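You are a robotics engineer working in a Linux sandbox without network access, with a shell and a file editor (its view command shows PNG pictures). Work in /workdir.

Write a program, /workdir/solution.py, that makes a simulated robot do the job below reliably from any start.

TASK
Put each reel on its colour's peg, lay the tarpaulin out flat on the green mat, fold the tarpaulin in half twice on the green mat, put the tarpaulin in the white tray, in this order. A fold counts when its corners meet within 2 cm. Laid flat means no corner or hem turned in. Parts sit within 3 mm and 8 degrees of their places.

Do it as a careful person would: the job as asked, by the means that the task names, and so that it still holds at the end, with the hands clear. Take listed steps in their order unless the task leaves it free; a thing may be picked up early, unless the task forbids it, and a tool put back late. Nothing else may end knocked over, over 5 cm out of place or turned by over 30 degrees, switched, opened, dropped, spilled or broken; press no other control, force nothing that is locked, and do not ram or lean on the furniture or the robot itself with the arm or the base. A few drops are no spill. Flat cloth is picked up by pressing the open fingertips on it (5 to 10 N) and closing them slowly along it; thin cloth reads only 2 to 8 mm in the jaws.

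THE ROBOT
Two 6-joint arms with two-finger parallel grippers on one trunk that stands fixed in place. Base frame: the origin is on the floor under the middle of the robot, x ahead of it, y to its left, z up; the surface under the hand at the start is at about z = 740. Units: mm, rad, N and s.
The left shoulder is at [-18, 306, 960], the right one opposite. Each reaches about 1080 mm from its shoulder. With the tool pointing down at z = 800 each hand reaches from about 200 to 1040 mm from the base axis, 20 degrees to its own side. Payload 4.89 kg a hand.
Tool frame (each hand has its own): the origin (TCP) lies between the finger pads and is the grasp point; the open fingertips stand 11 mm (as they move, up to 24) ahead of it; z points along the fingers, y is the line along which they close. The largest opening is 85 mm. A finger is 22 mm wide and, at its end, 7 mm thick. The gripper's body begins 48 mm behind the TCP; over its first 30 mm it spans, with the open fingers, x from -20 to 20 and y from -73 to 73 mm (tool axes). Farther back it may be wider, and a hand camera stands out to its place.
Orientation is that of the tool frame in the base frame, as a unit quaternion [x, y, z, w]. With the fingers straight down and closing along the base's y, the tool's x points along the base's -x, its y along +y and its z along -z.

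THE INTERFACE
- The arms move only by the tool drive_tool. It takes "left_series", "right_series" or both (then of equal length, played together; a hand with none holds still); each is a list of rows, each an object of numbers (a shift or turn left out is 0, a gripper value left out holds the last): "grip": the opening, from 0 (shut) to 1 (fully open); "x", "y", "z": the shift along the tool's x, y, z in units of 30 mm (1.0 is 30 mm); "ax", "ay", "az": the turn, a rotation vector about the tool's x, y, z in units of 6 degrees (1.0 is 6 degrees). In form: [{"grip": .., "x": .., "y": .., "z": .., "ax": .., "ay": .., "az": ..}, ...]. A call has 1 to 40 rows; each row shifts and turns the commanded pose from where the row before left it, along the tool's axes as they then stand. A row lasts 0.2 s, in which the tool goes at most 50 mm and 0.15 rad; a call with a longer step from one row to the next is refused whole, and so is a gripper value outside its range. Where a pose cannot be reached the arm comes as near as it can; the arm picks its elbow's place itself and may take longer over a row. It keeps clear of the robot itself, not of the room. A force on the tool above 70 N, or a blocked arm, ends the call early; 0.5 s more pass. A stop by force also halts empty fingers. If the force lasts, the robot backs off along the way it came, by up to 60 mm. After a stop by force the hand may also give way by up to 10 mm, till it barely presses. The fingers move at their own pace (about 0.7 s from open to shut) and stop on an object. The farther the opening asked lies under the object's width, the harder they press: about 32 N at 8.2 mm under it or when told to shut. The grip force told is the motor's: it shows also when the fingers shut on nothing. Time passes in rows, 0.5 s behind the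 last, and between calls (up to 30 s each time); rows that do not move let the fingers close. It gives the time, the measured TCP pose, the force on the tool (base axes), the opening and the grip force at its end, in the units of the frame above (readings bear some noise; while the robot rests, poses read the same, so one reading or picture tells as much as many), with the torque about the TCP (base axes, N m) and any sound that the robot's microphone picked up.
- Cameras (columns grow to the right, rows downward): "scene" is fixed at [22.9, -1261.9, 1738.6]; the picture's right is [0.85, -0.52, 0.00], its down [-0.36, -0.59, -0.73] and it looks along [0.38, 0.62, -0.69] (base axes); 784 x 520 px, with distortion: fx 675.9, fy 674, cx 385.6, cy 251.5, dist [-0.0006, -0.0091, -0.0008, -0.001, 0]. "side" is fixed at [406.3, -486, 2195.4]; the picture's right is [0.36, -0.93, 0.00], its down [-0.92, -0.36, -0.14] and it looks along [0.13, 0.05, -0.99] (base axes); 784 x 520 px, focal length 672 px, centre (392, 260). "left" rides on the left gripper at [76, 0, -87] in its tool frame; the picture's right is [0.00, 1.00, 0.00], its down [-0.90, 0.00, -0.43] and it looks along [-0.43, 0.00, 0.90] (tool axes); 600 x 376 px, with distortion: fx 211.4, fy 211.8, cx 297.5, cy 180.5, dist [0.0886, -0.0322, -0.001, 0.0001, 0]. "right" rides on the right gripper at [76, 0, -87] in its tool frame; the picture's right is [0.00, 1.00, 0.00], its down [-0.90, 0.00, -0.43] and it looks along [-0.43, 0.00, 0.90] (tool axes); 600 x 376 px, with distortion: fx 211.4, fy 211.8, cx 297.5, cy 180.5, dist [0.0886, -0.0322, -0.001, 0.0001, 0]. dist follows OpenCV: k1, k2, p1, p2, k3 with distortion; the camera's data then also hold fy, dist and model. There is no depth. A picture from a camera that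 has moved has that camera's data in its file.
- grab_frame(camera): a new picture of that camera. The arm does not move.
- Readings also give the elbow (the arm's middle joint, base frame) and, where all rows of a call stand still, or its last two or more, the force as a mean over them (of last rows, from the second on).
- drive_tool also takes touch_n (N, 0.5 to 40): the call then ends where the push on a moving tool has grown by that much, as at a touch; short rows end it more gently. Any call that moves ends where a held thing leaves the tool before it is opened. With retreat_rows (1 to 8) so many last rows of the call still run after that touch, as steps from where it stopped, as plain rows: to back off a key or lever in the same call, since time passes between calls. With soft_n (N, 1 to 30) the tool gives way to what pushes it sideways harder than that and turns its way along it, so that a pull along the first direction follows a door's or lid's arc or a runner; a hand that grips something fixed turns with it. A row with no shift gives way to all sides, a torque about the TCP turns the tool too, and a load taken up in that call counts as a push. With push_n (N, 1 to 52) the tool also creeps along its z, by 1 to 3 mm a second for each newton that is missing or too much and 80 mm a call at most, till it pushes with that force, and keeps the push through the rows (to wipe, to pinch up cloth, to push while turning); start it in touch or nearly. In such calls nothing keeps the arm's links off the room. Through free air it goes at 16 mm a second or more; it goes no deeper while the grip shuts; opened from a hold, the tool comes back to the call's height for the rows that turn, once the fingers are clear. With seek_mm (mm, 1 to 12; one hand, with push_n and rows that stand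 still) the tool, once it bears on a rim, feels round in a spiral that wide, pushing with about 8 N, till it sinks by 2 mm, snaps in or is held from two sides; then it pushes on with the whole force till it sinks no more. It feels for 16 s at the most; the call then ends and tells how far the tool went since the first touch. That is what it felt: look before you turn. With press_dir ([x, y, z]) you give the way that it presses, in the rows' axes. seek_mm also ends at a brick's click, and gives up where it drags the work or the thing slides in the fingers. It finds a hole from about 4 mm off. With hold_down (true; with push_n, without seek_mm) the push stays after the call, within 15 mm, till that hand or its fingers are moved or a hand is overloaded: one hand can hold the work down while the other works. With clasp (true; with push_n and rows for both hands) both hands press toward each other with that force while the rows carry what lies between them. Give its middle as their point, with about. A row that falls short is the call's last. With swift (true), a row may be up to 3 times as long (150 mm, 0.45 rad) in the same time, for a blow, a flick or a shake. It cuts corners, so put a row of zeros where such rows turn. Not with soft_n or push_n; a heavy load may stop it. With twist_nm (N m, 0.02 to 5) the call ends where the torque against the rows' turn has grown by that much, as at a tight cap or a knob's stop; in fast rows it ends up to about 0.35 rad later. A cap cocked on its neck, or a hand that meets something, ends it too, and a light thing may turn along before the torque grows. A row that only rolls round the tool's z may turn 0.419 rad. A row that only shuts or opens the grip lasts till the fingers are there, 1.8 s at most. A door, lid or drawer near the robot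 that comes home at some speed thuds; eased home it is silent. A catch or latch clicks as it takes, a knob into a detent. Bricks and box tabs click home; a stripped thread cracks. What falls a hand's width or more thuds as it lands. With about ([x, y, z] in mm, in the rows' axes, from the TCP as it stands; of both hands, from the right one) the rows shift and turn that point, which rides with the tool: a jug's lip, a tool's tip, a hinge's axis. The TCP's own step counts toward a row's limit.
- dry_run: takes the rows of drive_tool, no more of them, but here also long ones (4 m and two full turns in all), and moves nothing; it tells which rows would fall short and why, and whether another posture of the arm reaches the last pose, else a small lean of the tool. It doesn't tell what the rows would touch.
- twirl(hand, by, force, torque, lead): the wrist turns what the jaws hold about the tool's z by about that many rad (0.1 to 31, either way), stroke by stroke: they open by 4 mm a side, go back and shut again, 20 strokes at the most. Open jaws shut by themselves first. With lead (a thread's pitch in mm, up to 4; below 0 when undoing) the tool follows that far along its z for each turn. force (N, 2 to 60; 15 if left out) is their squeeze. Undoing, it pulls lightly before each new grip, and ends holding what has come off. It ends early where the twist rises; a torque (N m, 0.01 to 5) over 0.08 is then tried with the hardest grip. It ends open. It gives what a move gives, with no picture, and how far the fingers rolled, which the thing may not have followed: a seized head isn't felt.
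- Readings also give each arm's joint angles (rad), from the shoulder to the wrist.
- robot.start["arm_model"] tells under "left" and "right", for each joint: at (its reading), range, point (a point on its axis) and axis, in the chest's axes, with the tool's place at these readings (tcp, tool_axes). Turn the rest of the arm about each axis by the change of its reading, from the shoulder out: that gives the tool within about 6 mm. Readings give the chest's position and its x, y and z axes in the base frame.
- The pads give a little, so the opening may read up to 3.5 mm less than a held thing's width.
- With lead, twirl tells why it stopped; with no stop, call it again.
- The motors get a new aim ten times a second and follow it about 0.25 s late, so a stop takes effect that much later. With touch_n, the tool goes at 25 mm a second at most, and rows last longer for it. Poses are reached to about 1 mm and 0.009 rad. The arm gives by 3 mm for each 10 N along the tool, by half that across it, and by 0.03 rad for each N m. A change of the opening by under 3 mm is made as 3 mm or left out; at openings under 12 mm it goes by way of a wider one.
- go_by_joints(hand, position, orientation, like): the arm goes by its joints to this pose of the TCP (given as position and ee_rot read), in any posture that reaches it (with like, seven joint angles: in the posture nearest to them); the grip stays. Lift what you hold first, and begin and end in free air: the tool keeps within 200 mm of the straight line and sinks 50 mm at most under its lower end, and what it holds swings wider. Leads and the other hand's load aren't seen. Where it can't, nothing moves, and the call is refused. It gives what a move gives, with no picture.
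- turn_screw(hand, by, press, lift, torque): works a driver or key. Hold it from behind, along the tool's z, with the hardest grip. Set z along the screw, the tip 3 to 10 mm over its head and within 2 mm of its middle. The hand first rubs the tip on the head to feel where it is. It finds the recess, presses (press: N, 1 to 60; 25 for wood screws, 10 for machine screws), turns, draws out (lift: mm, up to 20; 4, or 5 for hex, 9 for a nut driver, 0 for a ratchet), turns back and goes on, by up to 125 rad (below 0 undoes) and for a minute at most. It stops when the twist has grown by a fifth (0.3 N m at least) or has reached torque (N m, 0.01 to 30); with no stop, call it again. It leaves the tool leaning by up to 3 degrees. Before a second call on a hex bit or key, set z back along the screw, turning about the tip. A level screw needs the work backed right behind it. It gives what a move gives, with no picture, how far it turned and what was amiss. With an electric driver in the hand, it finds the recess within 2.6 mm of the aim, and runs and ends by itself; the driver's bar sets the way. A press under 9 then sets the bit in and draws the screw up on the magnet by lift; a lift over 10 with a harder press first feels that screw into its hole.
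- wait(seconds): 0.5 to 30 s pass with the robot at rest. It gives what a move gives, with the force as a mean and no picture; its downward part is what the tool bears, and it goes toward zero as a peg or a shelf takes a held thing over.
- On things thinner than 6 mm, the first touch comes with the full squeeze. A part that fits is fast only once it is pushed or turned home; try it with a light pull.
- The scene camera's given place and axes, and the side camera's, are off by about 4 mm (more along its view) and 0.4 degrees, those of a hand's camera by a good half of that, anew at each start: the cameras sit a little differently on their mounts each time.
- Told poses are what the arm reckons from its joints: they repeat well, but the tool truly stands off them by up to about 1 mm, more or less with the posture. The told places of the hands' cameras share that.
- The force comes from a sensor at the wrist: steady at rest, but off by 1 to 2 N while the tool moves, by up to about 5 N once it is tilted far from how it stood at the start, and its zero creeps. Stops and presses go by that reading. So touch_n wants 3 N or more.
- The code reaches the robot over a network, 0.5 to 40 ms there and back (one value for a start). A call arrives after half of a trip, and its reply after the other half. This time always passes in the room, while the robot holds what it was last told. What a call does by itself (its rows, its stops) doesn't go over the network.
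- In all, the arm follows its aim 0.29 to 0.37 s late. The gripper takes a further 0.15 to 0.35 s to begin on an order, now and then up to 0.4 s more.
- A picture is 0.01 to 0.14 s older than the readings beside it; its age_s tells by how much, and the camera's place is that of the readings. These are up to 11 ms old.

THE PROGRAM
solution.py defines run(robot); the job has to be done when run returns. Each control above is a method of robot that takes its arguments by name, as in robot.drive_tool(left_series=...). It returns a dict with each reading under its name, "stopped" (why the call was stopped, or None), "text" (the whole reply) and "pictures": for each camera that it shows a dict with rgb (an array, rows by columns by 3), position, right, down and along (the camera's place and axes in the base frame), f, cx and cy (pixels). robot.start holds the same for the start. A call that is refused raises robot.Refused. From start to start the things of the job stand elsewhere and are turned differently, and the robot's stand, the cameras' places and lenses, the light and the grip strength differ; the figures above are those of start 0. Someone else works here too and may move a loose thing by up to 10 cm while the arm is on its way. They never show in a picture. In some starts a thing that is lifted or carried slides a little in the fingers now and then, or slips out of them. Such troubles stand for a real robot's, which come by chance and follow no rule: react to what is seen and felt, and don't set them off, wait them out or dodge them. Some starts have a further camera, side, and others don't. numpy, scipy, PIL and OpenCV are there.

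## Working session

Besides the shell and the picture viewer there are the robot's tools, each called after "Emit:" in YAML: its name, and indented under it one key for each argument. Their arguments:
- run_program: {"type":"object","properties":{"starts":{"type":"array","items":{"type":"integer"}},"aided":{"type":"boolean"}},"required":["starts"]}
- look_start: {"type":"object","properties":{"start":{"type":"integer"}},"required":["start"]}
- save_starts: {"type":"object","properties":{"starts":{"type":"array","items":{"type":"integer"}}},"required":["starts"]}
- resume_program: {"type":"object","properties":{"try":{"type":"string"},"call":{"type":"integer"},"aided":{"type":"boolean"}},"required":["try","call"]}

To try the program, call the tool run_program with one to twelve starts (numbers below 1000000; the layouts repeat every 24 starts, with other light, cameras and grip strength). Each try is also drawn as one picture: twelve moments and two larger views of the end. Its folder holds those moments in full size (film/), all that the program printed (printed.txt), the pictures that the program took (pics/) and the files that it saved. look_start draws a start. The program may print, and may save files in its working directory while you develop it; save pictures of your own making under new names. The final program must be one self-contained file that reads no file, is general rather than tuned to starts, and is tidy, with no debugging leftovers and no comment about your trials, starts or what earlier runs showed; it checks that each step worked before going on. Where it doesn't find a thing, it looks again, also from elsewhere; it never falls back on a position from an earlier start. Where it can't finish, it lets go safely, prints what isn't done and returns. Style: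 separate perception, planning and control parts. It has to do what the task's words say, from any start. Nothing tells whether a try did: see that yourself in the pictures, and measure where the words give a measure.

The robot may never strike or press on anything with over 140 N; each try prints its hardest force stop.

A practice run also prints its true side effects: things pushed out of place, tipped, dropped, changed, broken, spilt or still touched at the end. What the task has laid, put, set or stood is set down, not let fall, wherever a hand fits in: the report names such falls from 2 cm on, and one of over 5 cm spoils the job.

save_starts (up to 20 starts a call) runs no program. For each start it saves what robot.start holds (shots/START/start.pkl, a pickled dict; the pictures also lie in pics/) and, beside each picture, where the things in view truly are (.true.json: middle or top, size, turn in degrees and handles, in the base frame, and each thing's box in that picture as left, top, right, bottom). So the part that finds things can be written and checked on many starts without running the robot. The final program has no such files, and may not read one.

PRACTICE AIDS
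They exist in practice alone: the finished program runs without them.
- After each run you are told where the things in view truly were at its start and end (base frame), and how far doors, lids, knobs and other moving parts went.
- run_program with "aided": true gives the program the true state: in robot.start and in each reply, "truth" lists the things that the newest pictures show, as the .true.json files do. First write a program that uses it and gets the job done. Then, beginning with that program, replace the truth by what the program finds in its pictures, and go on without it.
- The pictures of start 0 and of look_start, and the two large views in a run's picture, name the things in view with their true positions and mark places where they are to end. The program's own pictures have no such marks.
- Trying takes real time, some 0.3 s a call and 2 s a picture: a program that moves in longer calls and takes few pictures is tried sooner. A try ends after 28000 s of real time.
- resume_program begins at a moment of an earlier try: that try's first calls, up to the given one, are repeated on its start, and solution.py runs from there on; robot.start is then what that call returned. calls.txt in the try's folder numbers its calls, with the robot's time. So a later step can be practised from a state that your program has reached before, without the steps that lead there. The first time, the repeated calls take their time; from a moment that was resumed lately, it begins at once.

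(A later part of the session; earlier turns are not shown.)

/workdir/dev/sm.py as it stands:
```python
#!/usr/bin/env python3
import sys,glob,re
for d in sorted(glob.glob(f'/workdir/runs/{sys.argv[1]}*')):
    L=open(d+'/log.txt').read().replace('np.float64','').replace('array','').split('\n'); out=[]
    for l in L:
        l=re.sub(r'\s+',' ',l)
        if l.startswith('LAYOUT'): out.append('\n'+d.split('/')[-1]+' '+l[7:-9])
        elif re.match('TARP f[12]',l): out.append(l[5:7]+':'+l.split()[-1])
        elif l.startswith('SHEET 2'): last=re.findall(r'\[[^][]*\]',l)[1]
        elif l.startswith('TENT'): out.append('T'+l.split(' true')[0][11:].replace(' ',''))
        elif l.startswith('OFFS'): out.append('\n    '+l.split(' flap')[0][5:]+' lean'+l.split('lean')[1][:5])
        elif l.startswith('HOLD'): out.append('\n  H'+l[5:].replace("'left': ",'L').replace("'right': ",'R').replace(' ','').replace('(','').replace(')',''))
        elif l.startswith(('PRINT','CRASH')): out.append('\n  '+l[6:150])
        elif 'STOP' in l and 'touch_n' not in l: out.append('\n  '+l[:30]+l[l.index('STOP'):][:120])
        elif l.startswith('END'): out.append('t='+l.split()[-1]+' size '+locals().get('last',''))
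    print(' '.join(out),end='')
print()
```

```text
truly, at the end (base frame, mm): red strap reel middle [640.0, -72.0, 758.0], turned 44.0 degrees; yellow strap reel middle [640.0, -120.0, 758.0], turned 118.0 degrees; green strap reel middle [640.0, -170.0, 758.0], turned -102.0 degrees; black strap reel middle [640.0, -218.0, 758.0], turned -92.0 degrees; tarpaulin middle [799.0, -143.0, 752.0], its own corners [[743.0, -54.0, 749.0], [741.0, -62.0, 748.0], [742.0, -58.0, 747.0], [750.0, -59.0, 746.0]], 26% lying open; green mat top [760.0, 190.0, 742.0], turned -90.0 degrees; white tray top [803.0, -145.0, 745.0], turned -90.0 degrees; spare servo middle [682.0, -305.0, 750.0], turned -82.0 degrees; spares box left front ear middle [675.0, -387.0, 741.0], turned to -0.0 degrees (shut 90.0, open 0.0); spares box inner wall middle [616.0, -500.0, 741.0], turned to -0.0 degrees (shut 90.0, open 0.0); spares box wall top middle [645.0, -500.0, 741.0], turned to -0.0 degrees (shut 90.0, open 0.0); spares box front wall middle [675.0, -500.0, 741.0], turned to -0.0 degrees (shut 90.0, open 0.0); spares box left side middle [764.0, -387.0, 741.0], turned to -0.0 degrees (shut 90.0, open 0.0); bearing packet middle [790.0, -305.0, 749.0], turned -96.0 degrees
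truly, parts that move: spares box left front ear turns from 90 (shut) to 0 (open) degrees: -0 at the start, -0 to -0 on the way, -0 at the end; spares box left side turns from 90 (shut) to 0 (open) degrees: -0 at the start, -0 to -0 on the way, -0 at the end; spares box inner wall turns from 90 (shut) to 0 (open) degrees: -0 at the start, -0 to -0 on the way, -0 at the end; spares box wall top turns from 90 (shut) to 0 (open) degrees: -0 at the start, -0 to -0 on the way, -0 at the end; spares box front wall turns from 90 (shut) to 0 (open) degrees: -0 at the start, -0 to -0 on the way, -0 at the end; spares box left back ear turns from 90 (shut) to 0 (open) degrees: 0 at the start, 0 to 0 on the way, 0 at the end; spares box left lid wing turns from 90 (shut) to 0 (open) degrees: 0 at the start, 0 to 0 on the way, 0 at the end; spares box right front ear turns from 90 (shut) to 0 (open) degrees: -0 at the start, -0 to -0 on the way, -0 at the end
The black reel: the fingers missed it.
The black reel: stopped in row 11 (left hand): the held thing left the tool; the commanded pose is now the measured one.
Done.

start 964: the program ran to its end; ended at 308 s after 163 calls; force stops 0; side effects: none; picture: runs/043_start964/film.png
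truly, at the start (base frame, mm): red strap reel middle [800.0, 205.0, 755.0], turned 14.0 degrees; yellow strap reel middle [726.0, 212.0, 755.0], turned -153.0 degrees; green strap reel middle [841.0, 105.0, 755.0], turned 78.0 degrees; black strap reel middle [631.0, 281.0, 755.0], turned 128.0 degrees; tarpaulin middle [714.0, 602.0, 741.0], its own corners [[901.0, 741.0, 738.0], [541.0, 741.0, 739.0], [532.0, 471.0, 744.0], [893.0, 472.0, 743.0]], 100% lying open; green mat top [710.0, 290.0, 742.0], turned -90.0 degrees; white tray top [753.0, -45.0, 745.0], turned -90.0 degrees; white tray middle [715.0, -45.0, 758.0], turned -90.0 degrees; spare servo middle [632.0, -205.0, 750.0], turned -82.0 degrees; bearing packet middle [740.0, -205.0, 749.0], turned -96.0 degrees; spares box left front ear middle [625.0, -287.0, 741.0], turned to -0.0 degrees (shut 90.0, open 0.0); spares box left side middle [714.0, -287.0, 741.0], turned to -0.0 degrees (shut 90.0, open 0.0)
truly, at the end (base frame, mm): red strap reel middle [590.0, 28.0, 758.0], turned 14.0 degrees; yellow strap reel middle [590.0, -20.0, 758.0], turned 177.0 degrees; green strap reel middle [591.0, -69.0, 758.0], turned 78.0 degrees; black strap reel middle [590.0, -119.0, 758.0], turned 128.0 degrees; tarpaulin middle [752.0, -46.0, 753.0], its own corners [[691.0, 41.0, 748.0], [692.0, 34.0, 746.0], [698.0, 38.0, 747.0], [710.0, 34.0, 746.0]], 25% lying open; green mat top [710.0, 290.0, 742.0], turned -90.0 degrees; white tray top [753.0, -45.0, 745.0], turned -90.0 degrees; spare servo middle [632.0, -205.0, 750.0], turned -82.0 degrees; spares box left front ear middle [625.0, -287.0, 741.0], turned to -0.0 degrees (shut 90.0, open 0.0); spares box inner wall middle [566.0, -400.0, 741.0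], turned to -0.0 degrees (shut 90.0, open 0.0); spares box wall top middle [595.0, -400.0, 741.0], turned to -0.0 degrees (shut 90.0, open 0.0); spares box front wall middle [625.0, -400.0, 741.0], turned to -0.0 degrees (shut 90.0, open 0.0); spares box left side middle [714.0, -287.0, 741.0], turned to -0.0 degrees (shut 90.0, open 0.0); bearing packet middle [740.0, -205.0, 749.0], turned -96.0 degrees
truly, parts that move: spares box left front ear turns from 90 (shut) to 0 (open) degrees: -0 at the start, -0 to -0 on the way, -0 at the end; spares box left side turns from 90 (shut) to 0 (open) degrees: -0 at the start, -0 to -0 on the way, -0 at the end; spares box inner wall turns from 90 (shut) to 0 (open) degrees: -0 at the start, -0 to -0 on the way, -0 at the end; spares box wall top turns from 90 (shut) to 0 (open) degrees: -0 at the start, -0 to -0 on the way, -0 at the end; spares box front wall turns from 90 (shut) to 0 (open) degrees: -0 at the start, -0 to -0 on the way, -0 at the end; spares box left back ear turns from 90 (shut) to 0 (open) degrees: 0 at the start, 0 to 0 on the way, 0 at the end; spares box left lid wing turns from 90 (shut) to 0 (open) degrees: 0 at the start, 0 to 0 on the way, 0 at the end; spares box back wall turns from 90 (shut) to 0 (open) degrees: -0 at the start, -0 to -0 on the way, -0 at the end
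Done.

start 967: the program ran to its end; ended at 181 s after 142 calls; force stops 0; side effects: none; picture: runs/043_start967/film.png
truly, at the start (base frame, mm): red strap reel middle [814.0, 46.0, 755.0], turned 126.0 degrees; yellow strap reel middle [698.0, 188.0, 755.0], turned 93.0 degrees; green strap reel middle [709.0, 120.0, 755.0], turned 126.0 degrees; black strap reel middle [641.0, 100.0, 755.0], turned -12.0 degrees; tarpaulin middle [796.0, 516.0, 741.0], its own corners [[959.0, 640.0, 723.0], [620.0, 648.0, 740.0], [621.0, 378.0, 744.0], [980.0, 396.0, 741.0]], 100% lying open; green mat top [760.0, 190.0, 742.0], turned -90.0 degrees; white tray top [803.0, -145.0, 745.0], turned -90.0 degrees; white tray middle [765.0, -145.0, 758.0], turned -90.0 degrees; spare servo middle [682.0, -305.0, 750.0], turned -82.0 degrees; bearing packet middle [790.0, -305.0, 749.0], turned -96.0 degrees; spares box left front ear middle [675.0, -387.0, 741.0], turned to -0.0 degrees (shut 90.0, open 0.0); spares box left side middle [764.0, -387.0, 741.0], turned to -0.0 degrees (shut 90.0, open 0.0)
truly, at the end (base frame, mm): red strap reel middle [814.0, 46.0, 755.0], turned 126.0 degrees; yellow strap reel middle [641.0, -103.0, 760.0], turned 178.0 degrees; green strap reel middle [642.0, -171.0, 758.0], turned 136.0 degrees; black strap reel middle [642.0, -221.0, 758.0], turned 18.0 degrees; tarpaulin middle [796.0, 516.0, 741.0], its own corners [[959.0, 640.0, 723.0], [620.0, 648.0, 740.0], [621.0, 378.0, 744.0], [980.0, 396.0, 741.0]], 100% lying open; green mat top [760.0, 190.0, 742.0], turned -90.0 degrees; white tray top [804.0, -146.0, 745.0], turned -90.0 degrees; spare servo middle [682.0, -305.0, 750.0], turned -82.0 degrees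; spares box left front ear middle [675.0, -387.0, 741.0], turned to -0.0 degrees (shut 90.0, open 0.0); spares box inner wall middle [616.0, -500.0, 741.0], turned to -0.0 degrees (shut 90.0, open 0.0); spares box wall top middle [645.0, -500.0, 741.0], turned to -0.0 degrees (shut 90.0, open 0.0); spares box front wall middle [675.0, -500.0, 741.0], turned to -0.0 degrees (shut 90.0, open 0.0); spares box left side middle [764.0, -387.0, 741.0], turned to -0.0 degrees (shut 90.0, open 0.0); bearing packet middle [790.0, -305.0, 749.0], turned -96.0 degrees
truly, parts that move: spares box left front ear turns from 90 (shut) to 0 (open) degrees: -0 at the start, -0 to -0 on the way, -0 at the end; spares box left side turns from 90 (shut) to 0 (open) degrees: -0 at the start, -0 to -0 on the way, -0 at the end; spares box inner wall turns from 90 (shut) to 0 (open) degrees: -0 at the start, -0 to -0 on the way, -0 at the end; spares box wall top turns from 90 (shut) to 0 (open) degrees: -0 at the start, -0 to -0 on the way, -0 at the end; spares box front wall turns from 90 (shut) to 0 (open) degrees: -0 at the start, -0 to -0 on the way, -0 at the end; spares box left back ear turns from 90 (shut) to 0 (open) degrees: 0 at the start, 0 to 0 on the way, 0 at the end; spares box left lid wing turns from 90 (shut) to 0 (open) degrees: 0 at the start, 0 to 0 on the way, 0 at the end
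The green reel: stopped in row 4 (left hand): the held thing left the tool; the commanded pose is now the measured one.
The yellow reel: stopped in row 4 (left hand): the held thing left the tool; the commanded pose is now the measured one.
The yellow reel: it was not found.
The yellow reel: it was not found.
The yellow reel: it was not found.
The yellow reel: it was not found.
The yellow reel: it was not found.
The yellow reel: it was not found.
The yellow reel: it was not found.
Stopped: the yellow reel could not be put on its peg.
Not done: the yellow reel on its peg; the red reel on its peg; laying the tarpaulin out; the first fold; the second fold; the tarpaulin in the tray.

start 972: the program ran to its end; ended at 365 s after 197 calls; force stops 0; side effects: none; picture: runs/043_start972/film.png
truly, at the start (base frame, mm): red strap reel middle [735.0, 169.0, 755.0], turned 51.0 degrees; yellow strap reel middle [609.0, 237.0, 755.0], turned 33.0 degrees; green strap reel middle [682.0, 66.0, 755.0], turned -76.0 degrees; black strap reel middle [787.0, 250.0, 755.0], turned -178.0 degrees; tarpaulin middle [662.0, 552.0, 741.0], its own corners [[811.0, 699.0, 718.0], [475.0, 661.0, 724.0], [504.0, 394.0, 742.0], [860.0, 456.0, 742.0]], 100% lying open; green mat top [710.0, 240.0, 742.0], turned -90.0 degrees; white tray top [753.0, -95.0, 745.0], turned -90.0 degrees; white tray middle [715.0, -95.0, 758.0], turned -90.0 degrees; spare servo middle [632.0, -255.0, 750.0], turned -82.0 degrees; bearing packet middle [740.0, -255.0, 749.0], turned -96.0 degrees; spares box left front ear middle [625.0, -337.0, 741.0], turned to -0.0 degrees (shut 90.0, open 0.0)
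truly, at the end (base frame, mm): red strap reel middle [589.0, -22.0, 758.0], turned 51.0 degrees; yellow strap reel middle [589.0, -71.0, 758.0], turned 38.0 degrees; green strap reel middle [589.0, -120.0, 758.0], turned -76.0 degrees; black strap reel middle [589.0, -169.0, 758.0], turned -179.0 degrees; tarpaulin middle [761.0, -100.0, 749.0], its own corners [[695.0, -10.0, 746.0], [707.0, -16.0, 746.0], [697.0, -15.0, 753.0], [699.0, -13.0, 749.0]], 26% lying open; green mat top [710.0, 240.0, 742.0], turned -90.0 degrees; white tray top [753.0, -95.0, 745.0], turned -90.0 degrees; spare servo middle [632.0, -255.0, 750.0], turned -82.0 degrees; spares box left front ear middle [625.0, -337.0, 741.0], turned to -0.0 degrees (shut 90.0, open 0.0); spares box inner wall middle [566.0, -450.0, 741.0], turned to -0.0 degrees (shut 90.0, open 0.0); spares box wall top middle [595.0, -450.0, 741.0], turned to -0.0 degrees (shut 90.0, open 0.0); spares box front wall middle [625.0, -450.0, 741.0], turned to -0.0 degrees (shut 90.0, open 0.0); spares box left side middle [714.0, -337.0, 741.0], turned to -0.0 degrees (shut 90.0, open 0.0); bearing packet middle [740.0, -255.0, 749.0], turned -96.0 degrees; white tray middle [715.0, -95.0, 758.0], turned -90.0 degrees
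truly, parts that move: spares box left front ear turns from 90 (shut) to 0 (open) degrees: -0 at the start, -0 to -0 on the way, -0 at the end; spares box inner wall turns from 90 (shut) to 0 (open) degrees: -0 at the start, -0 to -0 on the way, -0 at the end; spares box left side turns from 90 (shut) to 0 (open) degrees: -0 at the start, -0 to -0 on the way, -0 at the end; spares box wall top turns from 90 (shut) to 0 (open) degrees: -0 at the start, -0 to -0 on the way, -0 at the end; spares box front wall turns from 90 (shut) to 0 (open) degrees: -0 at the start, -0 to -0 on the way, -0 at the end; spares box left back ear turns from 90 (shut) to 0 (open) degrees: 0 at the start, 0 to 0 on the way, 0 at the end; spares box left lid wing turns from 90 (shut) to 0 (open) degrees: 0 at the start, 0 to 0 on the way, 0 at the end; spares box right front ear turns from 90 (shut) to 0 (open) degrees: -0 at the start, -0 to -0 on the way, -0 at the end
The yellow reel: the fingers missed it.
The fingers did not hold the whole hem.
Done.

start 974: the program ran to its end; ended at 322 s after 169 calls; force stops 0; side effects: none; picture: runs/043_start974/film.png
truly, at the start (base frame, mm): red strap reel middle [715.0, -22.0, 755.0], turned -157.0 degrees; yellow strap reel middle [448.0, 1.0, 755.0], turned 14.0 degrees; green strap reel middle [564.0, 137.0, 755.0], turned -129.0 degrees; black strap reel middle [570.0, 60.0, 755.0], turned -123.0 degrees; tarpaulin middle [517.0, 470.0, 741.0], its own corners [[692.0, 598.0, 719.0], [354.0, 599.0, 764.0], [335.0, 341.0, 741.0], [695.0, 341.0, 744.0]], 100% lying open; green mat top [560.0, 140.0, 742.0], turned -90.0 degrees; white tray top [603.0, -195.0, 745.0], turned -90.0 degrees; white tray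 middle [565.0, -195.0, 758.0], turned -90.0 degrees; bearing packet middle [590.0, -355.0, 749.0], turned -96.0 degrees; spare servo middle [482.0, -355.0, 750.0], turned -82.0 degrees; spares box left back ear middle [652.0, -437.0, 741.0], turned to 0.0 degrees (shut 90.0, open 0.0); spares box left side middle [564.0, -437.0, 741.0], turned to -0.0 degrees (shut 90.0, open 0.0); spares box left lid wing middle [742.0, -447.0, 741.0], turned to 0.0 degrees (shut 90.0, open 0.0)
truly, at the end (base frame, mm): red strap reel middle [439.0, -122.0, 758.0], turned -158.0 degrees; yellow strap reel middle [440.0, -171.0, 758.0], turned 14.0 degrees; green strap reel middle [440.0, -220.0, 758.0], turned -129.0 degrees; black strap reel middle [439.0, -269.0, 758.0], turned -123.0 degrees; tarpaulin middle [605.0, -194.0, 749.0], its own corners [[542.0, -105.0, 750.0], [541.0, -112.0, 750.0], [533.0, -110.0, 749.0], [543.0, -111.0, 746.0]], 26% lying open; green mat top [560.0, 140.0, 742.0], turned -90.0 degrees; white tray top [603.0, -195.0, 745.0], turned -90.0 degrees; spares box left front ear middle [475.0, -437.0, 741.0], turned to -0.0 degrees (shut 90.0, open 0.0); spare servo middle [482.0, -355.0, 750.0], turned -82.0 degrees; spares box front wall middle [475.0, -550.0, 741.0], turned to -0.0 degrees (shut 90.0, open 0.0); spares box wall top middle [445.0, -550.0, 741.0], turned to -0.0 degrees (shut 90.0, open 0.0); spares box left side middle [564.0, -437.0, 741.0], turned to -0.0 degrees (shut 90.0, open 0.0); spares box inner wall middle [416.0, -550.0, 741.0], turned to -0.0 degrees (shut 90.0, open 0.0); spares box middle [564.0, -550.0, 741.0], turned -90.0 degrees; bearing packet middle [590.0, -355.0, 749.0], turned -96.0 degrees; spares box left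 back ear middle [652.0, -437.0, 741.0], turned to 0.0 degrees (shut 90.0, open 0.0)
truly, parts that move: spares box left back ear turns from 90 (shut) to 0 (open) degrees: 0 at the start, 0 to 0 on the way, 0 at the end; spares box left side turns from 90 (shut) to 0 (open) degrees: -0 at the start, -0 to -0 on the way, -0 at the end; spares box left lid wing turns from 90 (shut) to 0 (open) degrees: 0 at the start, 0 to 0 on the way, 0 at the end; spares box left front ear turns from 90 (shut) to 0 (open) degrees: -0 at the start, -0 to -0 on the way, -0 at the end; spares box inner wall turns from 90 (shut) to 0 (open) degrees: -0 at the start, -0 to -0 on the way, -0 at the end; spares box wall top turns from 90 (shut) to 0 (open) degrees: -0 at the start, -0 to -0 on the way, -0 at the end; spares box front wall turns from 90 (shut) to 0 (open) degrees: -0 at the start, -0 to -0 on the way, -0 at the end; spares box right front ear turns from 90 (shut) to 0 (open) degrees: -0 at the start, -0 to -0 on the way, -0 at the end
Done.

start 975: the program ran to its end; ended at 319 s after 167 calls; force stops 0; side effects: none; picture: runs/043_start975/film.png
truly, at the start (base frame, mm): red strap reel middle [836.0, 151.0, 755.0], turned -28.0 degrees; yellow strap reel middle [623.0, 167.0, 755.0], turned -74.0 degrees; green strap reel middle [830.0, 97.0, 755.0], turned 173.0 degrees; black strap reel middle [626.0, 89.0, 755.0], turned 114.0 degrees; tarpaulin middle [727.0, 562.0, 741.0], its own corners [[910.0, 693.0, 727.0], [557.0, 699.0, 739.0], [545.0, 437.0, 745.0], [905.0, 431.0, 741.0]], 100% lying open; green mat top [710.0, 240.0, 742.0], turned -90.0 degrees; white tray top [753.0, -95.0, 745.0], turned -90.0 degrees; white tray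 middle [715.0, -95.0, 758.0], turned -90.0 degrees; spare servo middle [632.0, -255.0, 750.0], turned -82.0 degrees; bearing packet middle [740.0, -255.0, 749.0], turned -96.0 degrees; spares box left front ear middle [625.0, -337.0, 741.0], turned to -0.0 degrees (shut 90.0, open 0.0); spares box left side middle [714.0, -337.0, 741.0], turned to -0.0 degrees (shut 90.0, open 0.0); spares box left back ear middle [802.0, -337.0, 741.0], turned to 0.0 degrees (shut 90.0, open 0.0); spares box inner wall middle [566.0, -450.0, 741.0], turned to -0.0 degrees (shut 90.0, open 0.0); spares box wall top middle [595.0, -450.0, 741.0], turned to -0.0 degrees (shut 90.0, open 0.0); spares box front wall middle [625.0, -450.0, 741.0], turned to -0.0 degrees (shut 90.0, open 0.0)
truly, at the end (base frame, mm): red strap reel middle [590.0, -22.0, 758.0], turned -28.0 degrees; yellow strap reel middle [591.0, -71.0, 758.0], turned -74.0 degrees; green strap reel middle [591.0, -119.0, 758.0], turned 172.0 degrees; black strap reel middle [590.0, -169.0, 758.0], turned 114.0 degrees; tarpaulin middle [753.0, -92.0, 751.0], its own corners [[693.0, -4.0, 749.0], [693.0, -12.0, 748.0], [698.0, -5.0, 748.0], [690.0, -6.0, 746.0]], 27% lying open; green mat top [710.0, 240.0, 742.0], turned -90.0 degrees; white tray top [753.0, -95.0, 745.0], turned -90.0 degrees; spare servo middle [632.0, -255.0, 750.0], turned -82.0 degrees; spares box left front ear middle [625.0, -337.0, 741.0], turned to -0.0 degrees (shut 90.0, open 0.0); spares box inner wall middle [566.0, -450.0, 741.0], turned to -0.0 degrees (shut 90.0, open 0.0); spares box wall top middle [595.0, -450.0, 741.0], turned to -0.0 degrees (shut 90.0, open 0.0); spares box front wall middle [625.0, -450.0, 741.0], turned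 to -0.0 degrees (shut 90.0, open 0.0); spares box left side middle [714.0, -337.0, 741.0], turned to -0.0 degrees (shut 90.0, open 0.0); bearing packet middle [740.0, -255.0, 749.0], turned -96.0 degrees; white tray middle [715.0, -95.0, 758.0], turned -90.0 degrees
truly, parts that move: spares box left front ear turns from 90 (shut) to 0 (open) degrees: -0 at the start, -0 to -0 on the way, -0 at the end; spares box left side turns from 90 (shut) to 0 (open) degrees: -0 at the start, -0 to -0 on the way, -0 at the end; spares box left back ear turns from 90 (shut) to 0 (open) degrees: 0 at the start, 0 to 0 on the way, 0 at the end; spares box inner wall turns from 90 (shut) to 0 (open) degrees: -0 at the start, -0 to -0 on the way, -0 at the end; spares box wall top turns from 90 (shut) to 0 (open) degrees: -0 at the start, -0 to -0 on the way, -0 at the end; spares box front wall turns from 90 (shut) to 0 (open) degrees: -0 at the start, -0 to -0 on the way, -0 at the end; spares box left lid wing turns from 90 (shut) to 0 (open) degrees: 0 at the start, 0 to 0 on the way, 0 at the end; spares box right front ear turns from 90 (shut) to 0 (open) degrees: -0 at the start, -0 to -0 on the way, -0 at the end
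Done.

start 976: the program ran to its end; ended at 319 s after 167 calls; force stops 0; side effects: none; picture: runs/043_start976/film.png
truly, at the start (base frame, mm): red strap reel middle [829.0, 114.0, 755.0], turned 149.0 degrees; yellow strap reel middle [649.0, -10.0, 755.0], turned -109.0 degrees; green strap reel middle [747.0, -5.0, 755.0], turned 124.0 degrees; black strap reel middle [575.0, 95.0, 755.0], turned -16.0 degrees; tarpaulin middle [711.0, 473.0, 742.0], its own corners [[890.0, 599.0, 762.0], [541.0, 599.0, 761.0], [530.0, 343.0, 745.0], [891.0, 347.0, 743.0]], 99% lying open; green mat top [710.0, 140.0, 742.0], turned -90.0 degrees; white tray top [753.0, -195.0, 745.0], turned -90.0 degrees; white tray middle [715.0, -195.0, 758.0], turned -90.0 degrees; spare servo middle [632.0, -355.0, 750.0], turned -82.0 degrees; bearing packet middle [740.0, -355.0, 749.0], turned -96.0 degrees
truly, at the end (base frame, mm): red strap reel middle [590.0, -122.0, 758.0], turned 149.0 degrees; yellow strap reel middle [590.0, -171.0, 758.0], turned -108.0 degrees; green strap reel middle [590.0, -219.0, 758.0], turned 125.0 degrees; black strap reel middle [589.0, -269.0, 758.0], turned -16.0 degrees; tarpaulin middle [750.0, -195.0, 751.0], its own corners [[692.0, -103.0, 751.0], [691.0, -111.0, 750.0], [690.0, -110.0, 747.0], [686.0, -116.0, 746.0]], 26% lying open; green mat top [710.0, 140.0, 742.0], turned -90.0 degrees; white tray top [753.0, -195.0, 745.0], turned -90.0 degrees; spare servo middle [632.0, -355.0, 750.0], turned -82.0 degrees; spares box left front ear middle [625.0, -437.0, 741.0], turned to -0.0 degrees (shut 90.0, open 0.0); spares box inner wall middle [566.0, -550.0, 741.0], turned to -0.0 degrees (shut 90.0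, open 0.0); spares box wall top middle [595.0, -550.0, 741.0], turned to -0.0 degrees (shut 90.0, open 0.0); spares box front wall middle [625.0, -550.0, 741.0], turned to -0.0 degrees (shut 90.0, open 0.0); spares box left side middle [714.0, -437.0, 741.0], turned to -0.0 degrees (shut 90.0, open 0.0); bearing packet middle [740.0, -355.0, 749.0], turned -96.0 degrees; white tray middle [715.0, -195.0, 758.0], turned -90.0 degrees; spares box middle [714.0, -550.0, 741.0], turned -90.0 degrees
truly, parts that move: spares box left front ear turns from 90 (shut) to 0 (open) degrees: -0 at the start, -0 to -0 on the way, -0 at the end; spares box left side turns from 90 (shut) to 0 (open) degrees: -0 at the start, -0 to -0 on the way, -0 at the end; spares box inner wall turns from 90 (shut) to 0 (open) degrees: -0 at the start, -0 to -0 on the way, -0 at the end; spares box wall top turns from 90 (shut) to 0 (open) degrees: -0 at the start, -0 to -0 on the way, -0 at the end; spares box front wall turns from 90 (shut) to 0 (open) degrees: -0 at the start, -0 to -0 on the way, -0 at the end; spares box left back ear turns from 90 (shut) to 0 (open) degrees: 0 at the start, 0 to 0 on the way, 0 at the end; spares box left lid wing turns from 90 (shut) to 0 (open) degrees: 0 at the start, 0 to 0 on the way, 0 at the end; spares box right front ear turns from 90 (shut) to 0 (open) degrees: -0 at the start, -0 to -0 on the way, -0 at the end
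Done.

start 978: the program ran to its end; ended at 333 s after 176 calls; force stops 0; side effects: none; picture: runs/043_start978/film.png
truly, at the start (base frame, mm): red strap reel middle [677.0, 11.0, 755.0], turned -164.0 degrees; yellow strap reel middle [828.0, 92.0, 755.0], turned -38.0 degrees; green strap reel middle [839.0, -38.0, 755.0], turned -46.0 degrees; black strap reel middle [705.0, 187.0, 755.0], turned -73.0 degrees; tarpaulin middle [768.0, 454.0, 741.0], its own corners [[971.0, 567.0, 741.0], [628.0, 599.0, 763.0], [570.0, 350.0, 744.0], [927.0, 301.0, 741.0]], 100% lying open; green mat top [710.0, 140.0, 742.0], turned -90.0 degrees; white tray top [753.0, -195.0, 745.0], turned -90.0 degrees; white tray middle [715.0, -195.0, 758.0], turned -90.0 degrees; spare servo middle [632.0, -355.0, 750.0], turned -82.0 degrees
truly, at the end (base frame, mm): red strap reel middle [591.0, -121.0, 758.0], turned -165.0 degrees; yellow strap reel middle [591.0, -171.0, 758.0], turned -38.0 degrees; green strap reel middle [589.0, -220.0, 758.0], turned -62.0 degrees; black strap reel middle [590.0, -269.0, 758.0], turned -74.0 degrees; tarpaulin middle [749.0, -196.0, 753.0], its own corners [[688.0, -107.0, 747.0], [689.0, -117.0, 746.0], [693.0, -110.0, 746.0], [705.0, -114.0, 746.0]], 25% lying open; green mat top [710.0, 140.0, 742.0], turned -90.0 degrees; white tray top [753.0, -195.0, 745.0], turned -90.0 degrees; spare servo middle [632.0, -355.0, 750.0], turned -82.0 degrees; spares box left front ear middle [625.0, -437.0, 741.0], turned to -0.0 degrees (shut 90.0, open 0.0); spares box inner wall middle [566.0, -550.0, 741.0], turned to -0.0 degrees (shut 90.0, open 0.0); spares box wall top middle [595.0, -550.0, 741.0],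 turned to -0.0 degrees (shut 90.0, open 0.0); spares box front wall middle [625.0, -550.0, 741.0], turned to -0.0 degrees (shut 90.0, open 0.0); spares box left side middle [714.0, -437.0, 741.0], turned to -0.0 degrees (shut 90.0, open 0.0); bearing packet middle [740.0, -355.0, 749.0], turned -96.0 degrees; white tray middle [715.0, -195.0, 758.0], turned -90.0 degrees; spares box middle [714.0, -550.0, 741.0], turned -90.0 degrees
truly, parts that move: spares box left front ear turns from 90 (shut) to 0 (open) degrees: -0 at the start, -0 to -0 on the way, -0 at the end; spares box left side turns from 90 (shut) to 0 (open) degrees: -0 at the start, -0 to -0 on the way, -0 at the end; spares box inner wall turns from 90 (shut) to 0 (open) degrees: -0 at the start, -0 to -0 on the way, -0 at the end; spares box wall top turns from 90 (shut) to 0 (open) degrees: -0 at the start, -0 to -0 on the way, -0 at the end; spares box front wall turns from 90 (shut) to 0 (open) degrees: -0 at the start, -0 to -0 on the way, -0 at the end; spares box left back ear turns from 90 (shut) to 0 (open) degrees: 0 at the start, 0 to 0 on the way, 0 at the end; spares box left lid wing turns from 90 (shut) to 0 (open) degrees: 0 at the start, 0 to 0 on the way, 0 at the end; spares box right front ear turns from 90 (shut) to 0 (open) degrees: -0 at the start, -0 to -0 on the way, -0 at the end
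The red reel: stopped in row 6 (left hand): the held thing left the tool; the commanded pose is now the measured one.
Done.

start 997: the program ran to its end; ended at 308 s after 164 calls; force stops 0; side effects: none; picture: runs/043_start997/film.png
truly, at the start (base frame, mm): red strap reel middle [660.0, 205.0, 755.0], turned 90.0 degrees; yellow strap reel middle [652.0, 109.0, 755.0], turned -106.0 degrees; green strap reel middle [771.0, 179.0, 755.0], turned -19.0 degrees; black strap reel middle [606.0, 184.0, 755.0], turned 129.0 degrees; tarpaulin middle [683.0, 506.0, 741.0], its own corners [[875.0, 639.0, 739.0], [516.0, 649.0, 744.0], [497.0, 382.0, 744.0], [857.0, 369.0, 741.0]], 100% lying open; green mat top [660.0, 190.0, 742.0], turned -90.0 degrees; white tray top [703.0, -145.0, 745.0], turned -90.0 degrees; white tray middle [665.0, -145.0, 758.0], turned -90.0 degrees; bearing packet middle [690.0, -305.0, 749.0], turned -96.0 degrees; spare servo middle [582.0, -305.0, 750.0], turned -82.0 degrees; spares box left side middle [664.0, -387.0, 741.0], turned to -0.0 degrees (shut 90.0, open 0.0); spares box left front ear middle [575.0, -387.0, 741.0], turned to -0.0 degrees (shut 90.0, open 0.0); spares box left back ear middle [752.0, -387.0, 741.0], turned to 0.0 degrees (shut 90.0, open 0.0); spares box left lid wing middle [842.0, -397.0, 741.0], turned to 0.0 degrees (shut 90.0, open 0.0)
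truly, at the end (base frame, mm): red strap reel middle [541.0, -71.0, 758.0], turned 90.0 degrees; yellow strap reel middle [539.0, -121.0, 758.0], turned -106.0 degrees; green strap reel middle [540.0, -169.0, 758.0], turned -15.0 degrees; black strap reel middle [540.0, -218.0, 758.0], turned 174.0 degrees; tarpaulin middle [699.0, -142.0, 752.0], its own corners [[643.0, -51.0, 751.0], [643.0, -59.0, 749.0], [644.0, -51.0, 748.0], [641.0, -56.0, 746.0]], 27% lying open; green mat top [660.0, 190.0, 742.0], turned -90.0 degrees; white tray top [703.0, -145.0, 745.0], turned -90.0 degrees; spares box left front ear middle [575.0, -387.0, 741.0], turned to -0.0 degrees (shut 90.0, open 0.0); spares box inner wall middle [516.0, -500.0, 741.0], turned to -0.0 degrees (shut 90.0, open 0.0); spare servo middle [582.0, -305.0, 750.0], turned -82.0 degrees; spares box wall top middle [545.0, -500.0, 741.0], turned to -0.0 degrees (shut 90.0, open 0.0); spares box front wall middle [575.0, -500.0, 741.0], turned to -0.0 degrees (shut 90.0, open 0.0); spares box left side middle [664.0, -387.0, 741.0], turned to -0.0 degrees (shut 90.0, open 0.0); spares box middle [664.0, -500.0, 741.0], turned -90.0 degrees; bearing packet middle [690.0, -305.0, 749.0], turned -96.0 degrees; spares box right front ear middle [575.0, -613.0, 741.0], turned to -0.0 degrees (shut 90.0, open 0.0)
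truly, parts that move: spares box left side turns from 90 (shut) to 0 (open) degrees: -0 at the start, -0 to -0 on the way, -0 at the end; spares box left front ear turns from 90 (shut) to 0 (open) degrees: -0 at the start, -0 to -0 on the way, -0 at the end; spares box left back ear turns from 90 (shut) to 0 (open) degrees: 0 at the start, 0 to 0 on the way, 0 at the end; spares box left lid wing turns from 90 (shut) to 0 (open) degrees: 0 at the start, 0 to 0 on the way, 0 at the end; spares box inner wall turns from 90 (shut) to 0 (open) degrees: -0 at the start, -0 to -0 on the way, -0 at the end; spares box wall top turns from 90 (shut) to 0 (open) degrees: -0 at the start, -0 to -0 on the way, -0 at the end; spares box front wall turns from 90 (shut) to 0 (open) degrees: -0 at the start, -0 to -0 on the way, -0 at the end; spares box right front ear turns from 90 (shut) to 0 (open) degrees: -0 at the start, -0 to -0 on the way, -0 at the end
Done.
```

```bash
cd /workdir && python3 dev/sm.py 043; ls runs/043_start967/pics | head -80; grep -n -E "PRINT|TAKE|SEAT|RESCUE|STOP" runs/043_start967/log.txt | cut -c1-260 | head -40
```

```text
043_start1008 0 {} T[[-5.6,-5.7],[-4.5,11.2]] 
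  HTrue{L[68.6,-0.,1.],R[-68.6,-0.,-1.]}open[2.7,2.4] 
    -1 [15.4 0.4] other [-8.3 1.2] lean 0.3 
    -1 [-0.2 -2.5] other [-21.3 -2.2] lean 0.3 
  HTrue{R[-69.2,-0.,1.]}open[85.2,4.4] 
  Done. t=298.6 size [184.4 144.7]
043_start960 0 {} 
  The black reel: it is no longer where it was seen. T[[-5.4,-3.5],[-3.6,16.2]] 
  HTrue{L[68.8,-0.,1.],R[-68.8,-0.,-1.]}open[2.8,2.5] 
    -1 [8.2 4.3] other [-23.6 3.2] lean 0.3 
    -1 [-4.8 -2.3] other [-21.9 -1.5] lean 0.3 
  HTrue{R[-71.3,-0.,1.]}open[85.2,4.7] 
  Done. t=294.3 size [185.8 151. ]
043_start961 15 {} 
  The black reel: the fingers missed it. 
   #36 t69.9 r136 18 rows {} ('lSTOP stopped in row 11 (left hand): the held thing left the tool; the commanded pose is now the measured one 
  The black reel: stopped in row 11 (left hand): the held thing left the tool; the commanded pose is now the measured one. T[[-6.6,-2.9],[-7.4,3.6]] 
  HTrue{L[64.6,-0.,1.],R[-64.6,0.,-1.]}open[2.4,2.8] 
    -1 [-2.2 -0.6] other [18. 9.2] lean -0.2 
  HTrue{L[67.1,-0.,1.],R[-67.1,-0.,-1.]}open[4.3,4.1] 
  Done. t=357.8 size [132.1 185.9]
043_start964 11 {} T[[-6.9,-7.1],[-8.3,-1.0]] 
  HTrue{L[66.6,-0.,1.],R[-66.6,0.1,-1.]}open[2.4,2.8] 
    -1 [-7.3 -2.1] other [13.6 5. ] lean -0.2 
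  HTrue{L[66.2,-0.,1.],R[-66.2,-0.,-1.]}open[4.3,4.3] 
  Done. t=308.1 size [125. 184.4]
043_start967 3 {} 
   #42 t77.2 r151 12 rows {} ('lSTOP stopped in row 4 (left hand): the held thing left the tool; the commanded pose is now the measured one 
  The green reel: stopped in row 4 (left hand): the held thing left the tool; the commanded pose is now the measured one. 
   #69 t120.0 r239 4 rows {} ('lSTOP stopped in row 4 (left hand): the held thing left the tool; the commanded pose is now the measured one 
  The yellow reel: stopped in row 4 (left hand): the held thing left the tool; the commanded pose is now the measured one. 
  The yellow reel: it was not found. 
  The yellow reel: it was not found. 
  The yellow reel: it was not found. 
  The yellow reel: it was not found. 
  The yellow reel: it was not found. 
  The yellow reel: it was not found. 
  The yellow reel: it was not found. 
  Stopped: the yellow reel could not be put on its peg. 
  Not done: the yellow reel on its peg; the red reel on its peg; laying the tarpaulin out; the first fold; the second fold; the tarpaulin in the t t=180.8 size [125. 184.4]
043_start972 20 {} 
  The yellow reel: the fingers missed it. T[[-10.1,-5.7],[-3.0,3.2]] 
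  HTrue{L[66.9,-0.,1.],R[-66.9,-0.,-1.]}open[2.9,2.4] 
    -1 [7.5 7. ] other [-14.8 2.8] lean -0.2 
    -1 [-1.8 0.9] other [-19.5 -0. ] lean -0.2 
  HFalse{L[63.8,-0.,1.],R[-63.8,0.,-1.]}open[4.3,2.4] 
  The fingers did not hold the whole hem. 
  HTrue{L[59.1,0.,1.],R[-59.1,0.,-1.]}open[3.6,3.6] 
  Done. t=364.8 size [140.1 186.3]
043_start974 19 {} T[[-7.0,-0.3],[-10.0,3.9]] 
  HTrue{L[65.7,-0.,1.],R[-65.7,0.,-1.]}open[2.4,2.8] 
    -1 [-2.2 -1.3] other [15.5 8.2] lean -0.2 
  HTrue{L[66.4,-0.,1.],R[-66.4,-0.,-1.]}open[4.8,4.0] 
  Done. t=322.0 size [139.1 182.2]
043_start975 2 {} T[[-2.0,-8.5],[-3.6,1.6]] 
  HTrue{L[65.8,-0.,1.],R[-65.8,0.,-1.]}open[2.4,2.8] 
    -1 [-6.7 -2.9] other [19.5 5.6] lean -0.2 
  HTrue{L[67.6,-0.,1.],R[-67.6,-0.,-1.]}open[4.8,4.0] 
  Done. t=318.6 size [134.6 178.3]
043_start976 8 {} T[[-5.4,-0.3],[-6.9,0.7]] 
  HTrue{L[62.9,-0.,1.],R[-62.9,0.,-1.]}open[2.2,3.0] 
    -1 [-0.1 -2.1] other [13.9 14.7] lean -0.2 
  HTrue{L[66.7,-0.,1.],R[-66.7,-0.,-1.]}open[4.8,4.1] 
  Done. t=318.8 size [130.7 191.4]
043_start978 9 {} 
   #72 t129.9 r266 6 rows {} ('lSTOP stopped in row 6 (left hand): the held thing left the tool; the commanded pose is now the measured one 
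  The red reel: stopped in row 6 (left hand): the held thing left the tool; the commanded pose is now the measured one. T[[-7.7,-3.4],[-7.8,1.2]] 
  HTrue{L[66.4,-0.,1.],R[-66.4,-0.,-1.]}open[2.4,3.2] 
    -1 [-7.2 -2. ] other [13.8 7.4] lean -0.2 
  HTrue{L[67.9,-0.,1.],R[-67.9,-0.,-1.]}open[4.8,4.8] 
  Done. t=333.1 size [129.6 185.7]
043_start984 0 {} T[[-6.4,-2.4],[-4.5,15.9]] 
  HFalse{L[69.,-0.,1.],R[-69.,-0.,-1.]}open[2.7,0.0] 
  The fingers did not hold the whole hem. 
  HTrue{L[67.2,-0.,1.],R[-67.2,-0.,-1.]}open[2.7,2.3] 
    -1 [14.2 3.2] other [-14.1 7.4] lean 0.3 
    -1 [ 2.4 -2. ] other [-19.1 5.4] lean 0.3 
  HTrue{R[-69.1,-0.,1.]}open[84.8,4.4] 
  Done. t=320.7 size [182.6 141.5]
043_start997 3 {} T[[-7.9,-8.6],[-7.1,1.5]] 
  HTrue{L[67.1,-0.,1.],R[-67.1,-0.,-1.]}open[2.9,2.3] 
    -1 [0.5 2.3] other [21.4 4.2] lean -0.2 
  HTrue{L[69.3,-0.,1.],R[-69.3,-0.,-1.]}open[5.2,4.0] 
  Done. t=307.9 size [131.3 180.2]
000_left.json
000_left.png
000_right.json
000_right.png
000_scene.json
000_scene.png
000_side.json
000_side.png
002_left.json
002_left.png
005_right.json
005_right.png
007_right.json
007_right.png
010_right.json
010_right.png
012_right.json
012_right.png
016_left.json
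016_left.png
019_left.json
019_left.png
021_left.json
021_left.png
024_left.json
024_left.png
027_left.json
027_left.png
035_left.json
035_left.png
044_left.json
044_left.png
047_left.json
047_left.png
057_left.json
057_left.png
059_left.json
059_left.png
067_left.json
067_left.png
076_left.json
076_left.png
078_left.json
078_left.png
086_left.json
086_left.png
090_left.json
090_left.png
093_left.json
093_left.png
095_left.json
095_left.png
097_left.json
097_left.png
099_left.json
099_left.png
101_left.json
101_left.png
104_left.json
104_left.png
106_left.json
106_left.png
108_left.json
108_left.png
110_left.json
110_left.png
112_left.json
112_left.png
115_left.json
115_left.png
117_left.json
117_left.png
119_left.json
119_left.png
121_left.json
121_left.png
123_left.json
123_left.png
126_left.json
126_left.png
26:TAKE left [642.  100.8 771. ] 60.0 true []
35:  #30 t59.6 r115 10 rows {'touch_n': 4} ('l', [641.4, -218.2, 801.5], [-0.8, 0.3, 0.9], 28.4) STOP stopped in row 6 (left hand): the force on the tool changed by as much as was asked; the commanded pose now lies on the row's line, as far along as th
36:  #31 t60.7 r118 7 rows {'touch_n': 5} ('l', [641.2, -217.8, 800.3], [0.0, 0.2, 0.4], 28.4) STOP stopped in row 3 (left hand): the force on the tool changed by as much as was asked; the commanded pose now lies on the row's line, as far along as th
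37:  #32 t62.8 r124 6 rows {'touch_n': 6} ('l', [641.7, -219.0, 773.8], [-0.5, 1.3, 1.4], 28.4) STOP stopped in row 6 (left hand): the force on the tool changed by as much as was asked; the commanded pose now lies on the row's line, as far along as th
38:SEAT True [ 641.2 -218.2  774. ] [ 0.5 -0.8 -0.2]
44:TAKE left [710.1 120.1 771. ] 90.0 true []
49:  #42 t77.2 r151 12 rows {} ('l', [689.8, 57.9, 818.6], [-0.1, -0.2, 0.4], 21.6) STOP stopped in row 4 (left hand): the held thing left the tool; the commanded pose is now the measured one
50:PRINT The green reel: stopped in row 4 (left hand): the held thing left the tool; the commanded pose is now the measured one.
56:TAKE left [704.3 100.  771. ] 90.0 true []
65:  #56 t99.8 r196 10 rows {'touch_n': 4} ('l', [641.7, -170.7, 801.3], [-0.1, -0.2, -0.1], 28.0) STOP stopped in row 6 (left hand): the force on the tool changed by as much as was asked; the commanded pose now lies on the row's line, as far along as th
66:  #57 t102.1 r203 7 rows {'touch_n': 5} ('l', [642.1, -170.8, 774.4], [-0.2, -0.2, 1.0], 28.0) STOP stopped in row 7 (left hand): the force on the tool changed by as much as was asked; the commanded pose now lies on the row's line, as far along as th
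67:SEAT True [ 641.4 -170.9  774. ] [0.7 0.1 0.4]
73:TAKE left [698.6 189.3 771. ] 90.0 true []
80:  #69 t120.0 r239 4 rows {} ('l', [640.9, -121.5, 818.6], [-0.1, 0.2, 0.4], 18.0) STOP stopped in row 4 (left hand): the held thing left the tool; the commanded pose is now the measured one
81:PRINT The yellow reel: stopped in row 4 (left hand): the held thing left the tool; the commanded pose is now the measured one.
93:PRINT The yellow reel: it was not found.
104:PRINT The yellow reel: it was not found.
115:PRINT The yellow reel: it was not found.
126:PRINT The yellow reel: it was not found.
137:PRINT The yellow reel: it was not found.
148:PRINT The yellow reel: it was not found.
159:PRINT The yellow reel: it was not found.
160:PRINT Stopped: the yellow reel could not be put on its peg.
161:PRINT Not done: the yellow reel on its peg; the red reel on its peg; laying the tarpaulin out; the first fold; the second fold; the tarpaulin in the tray.
```

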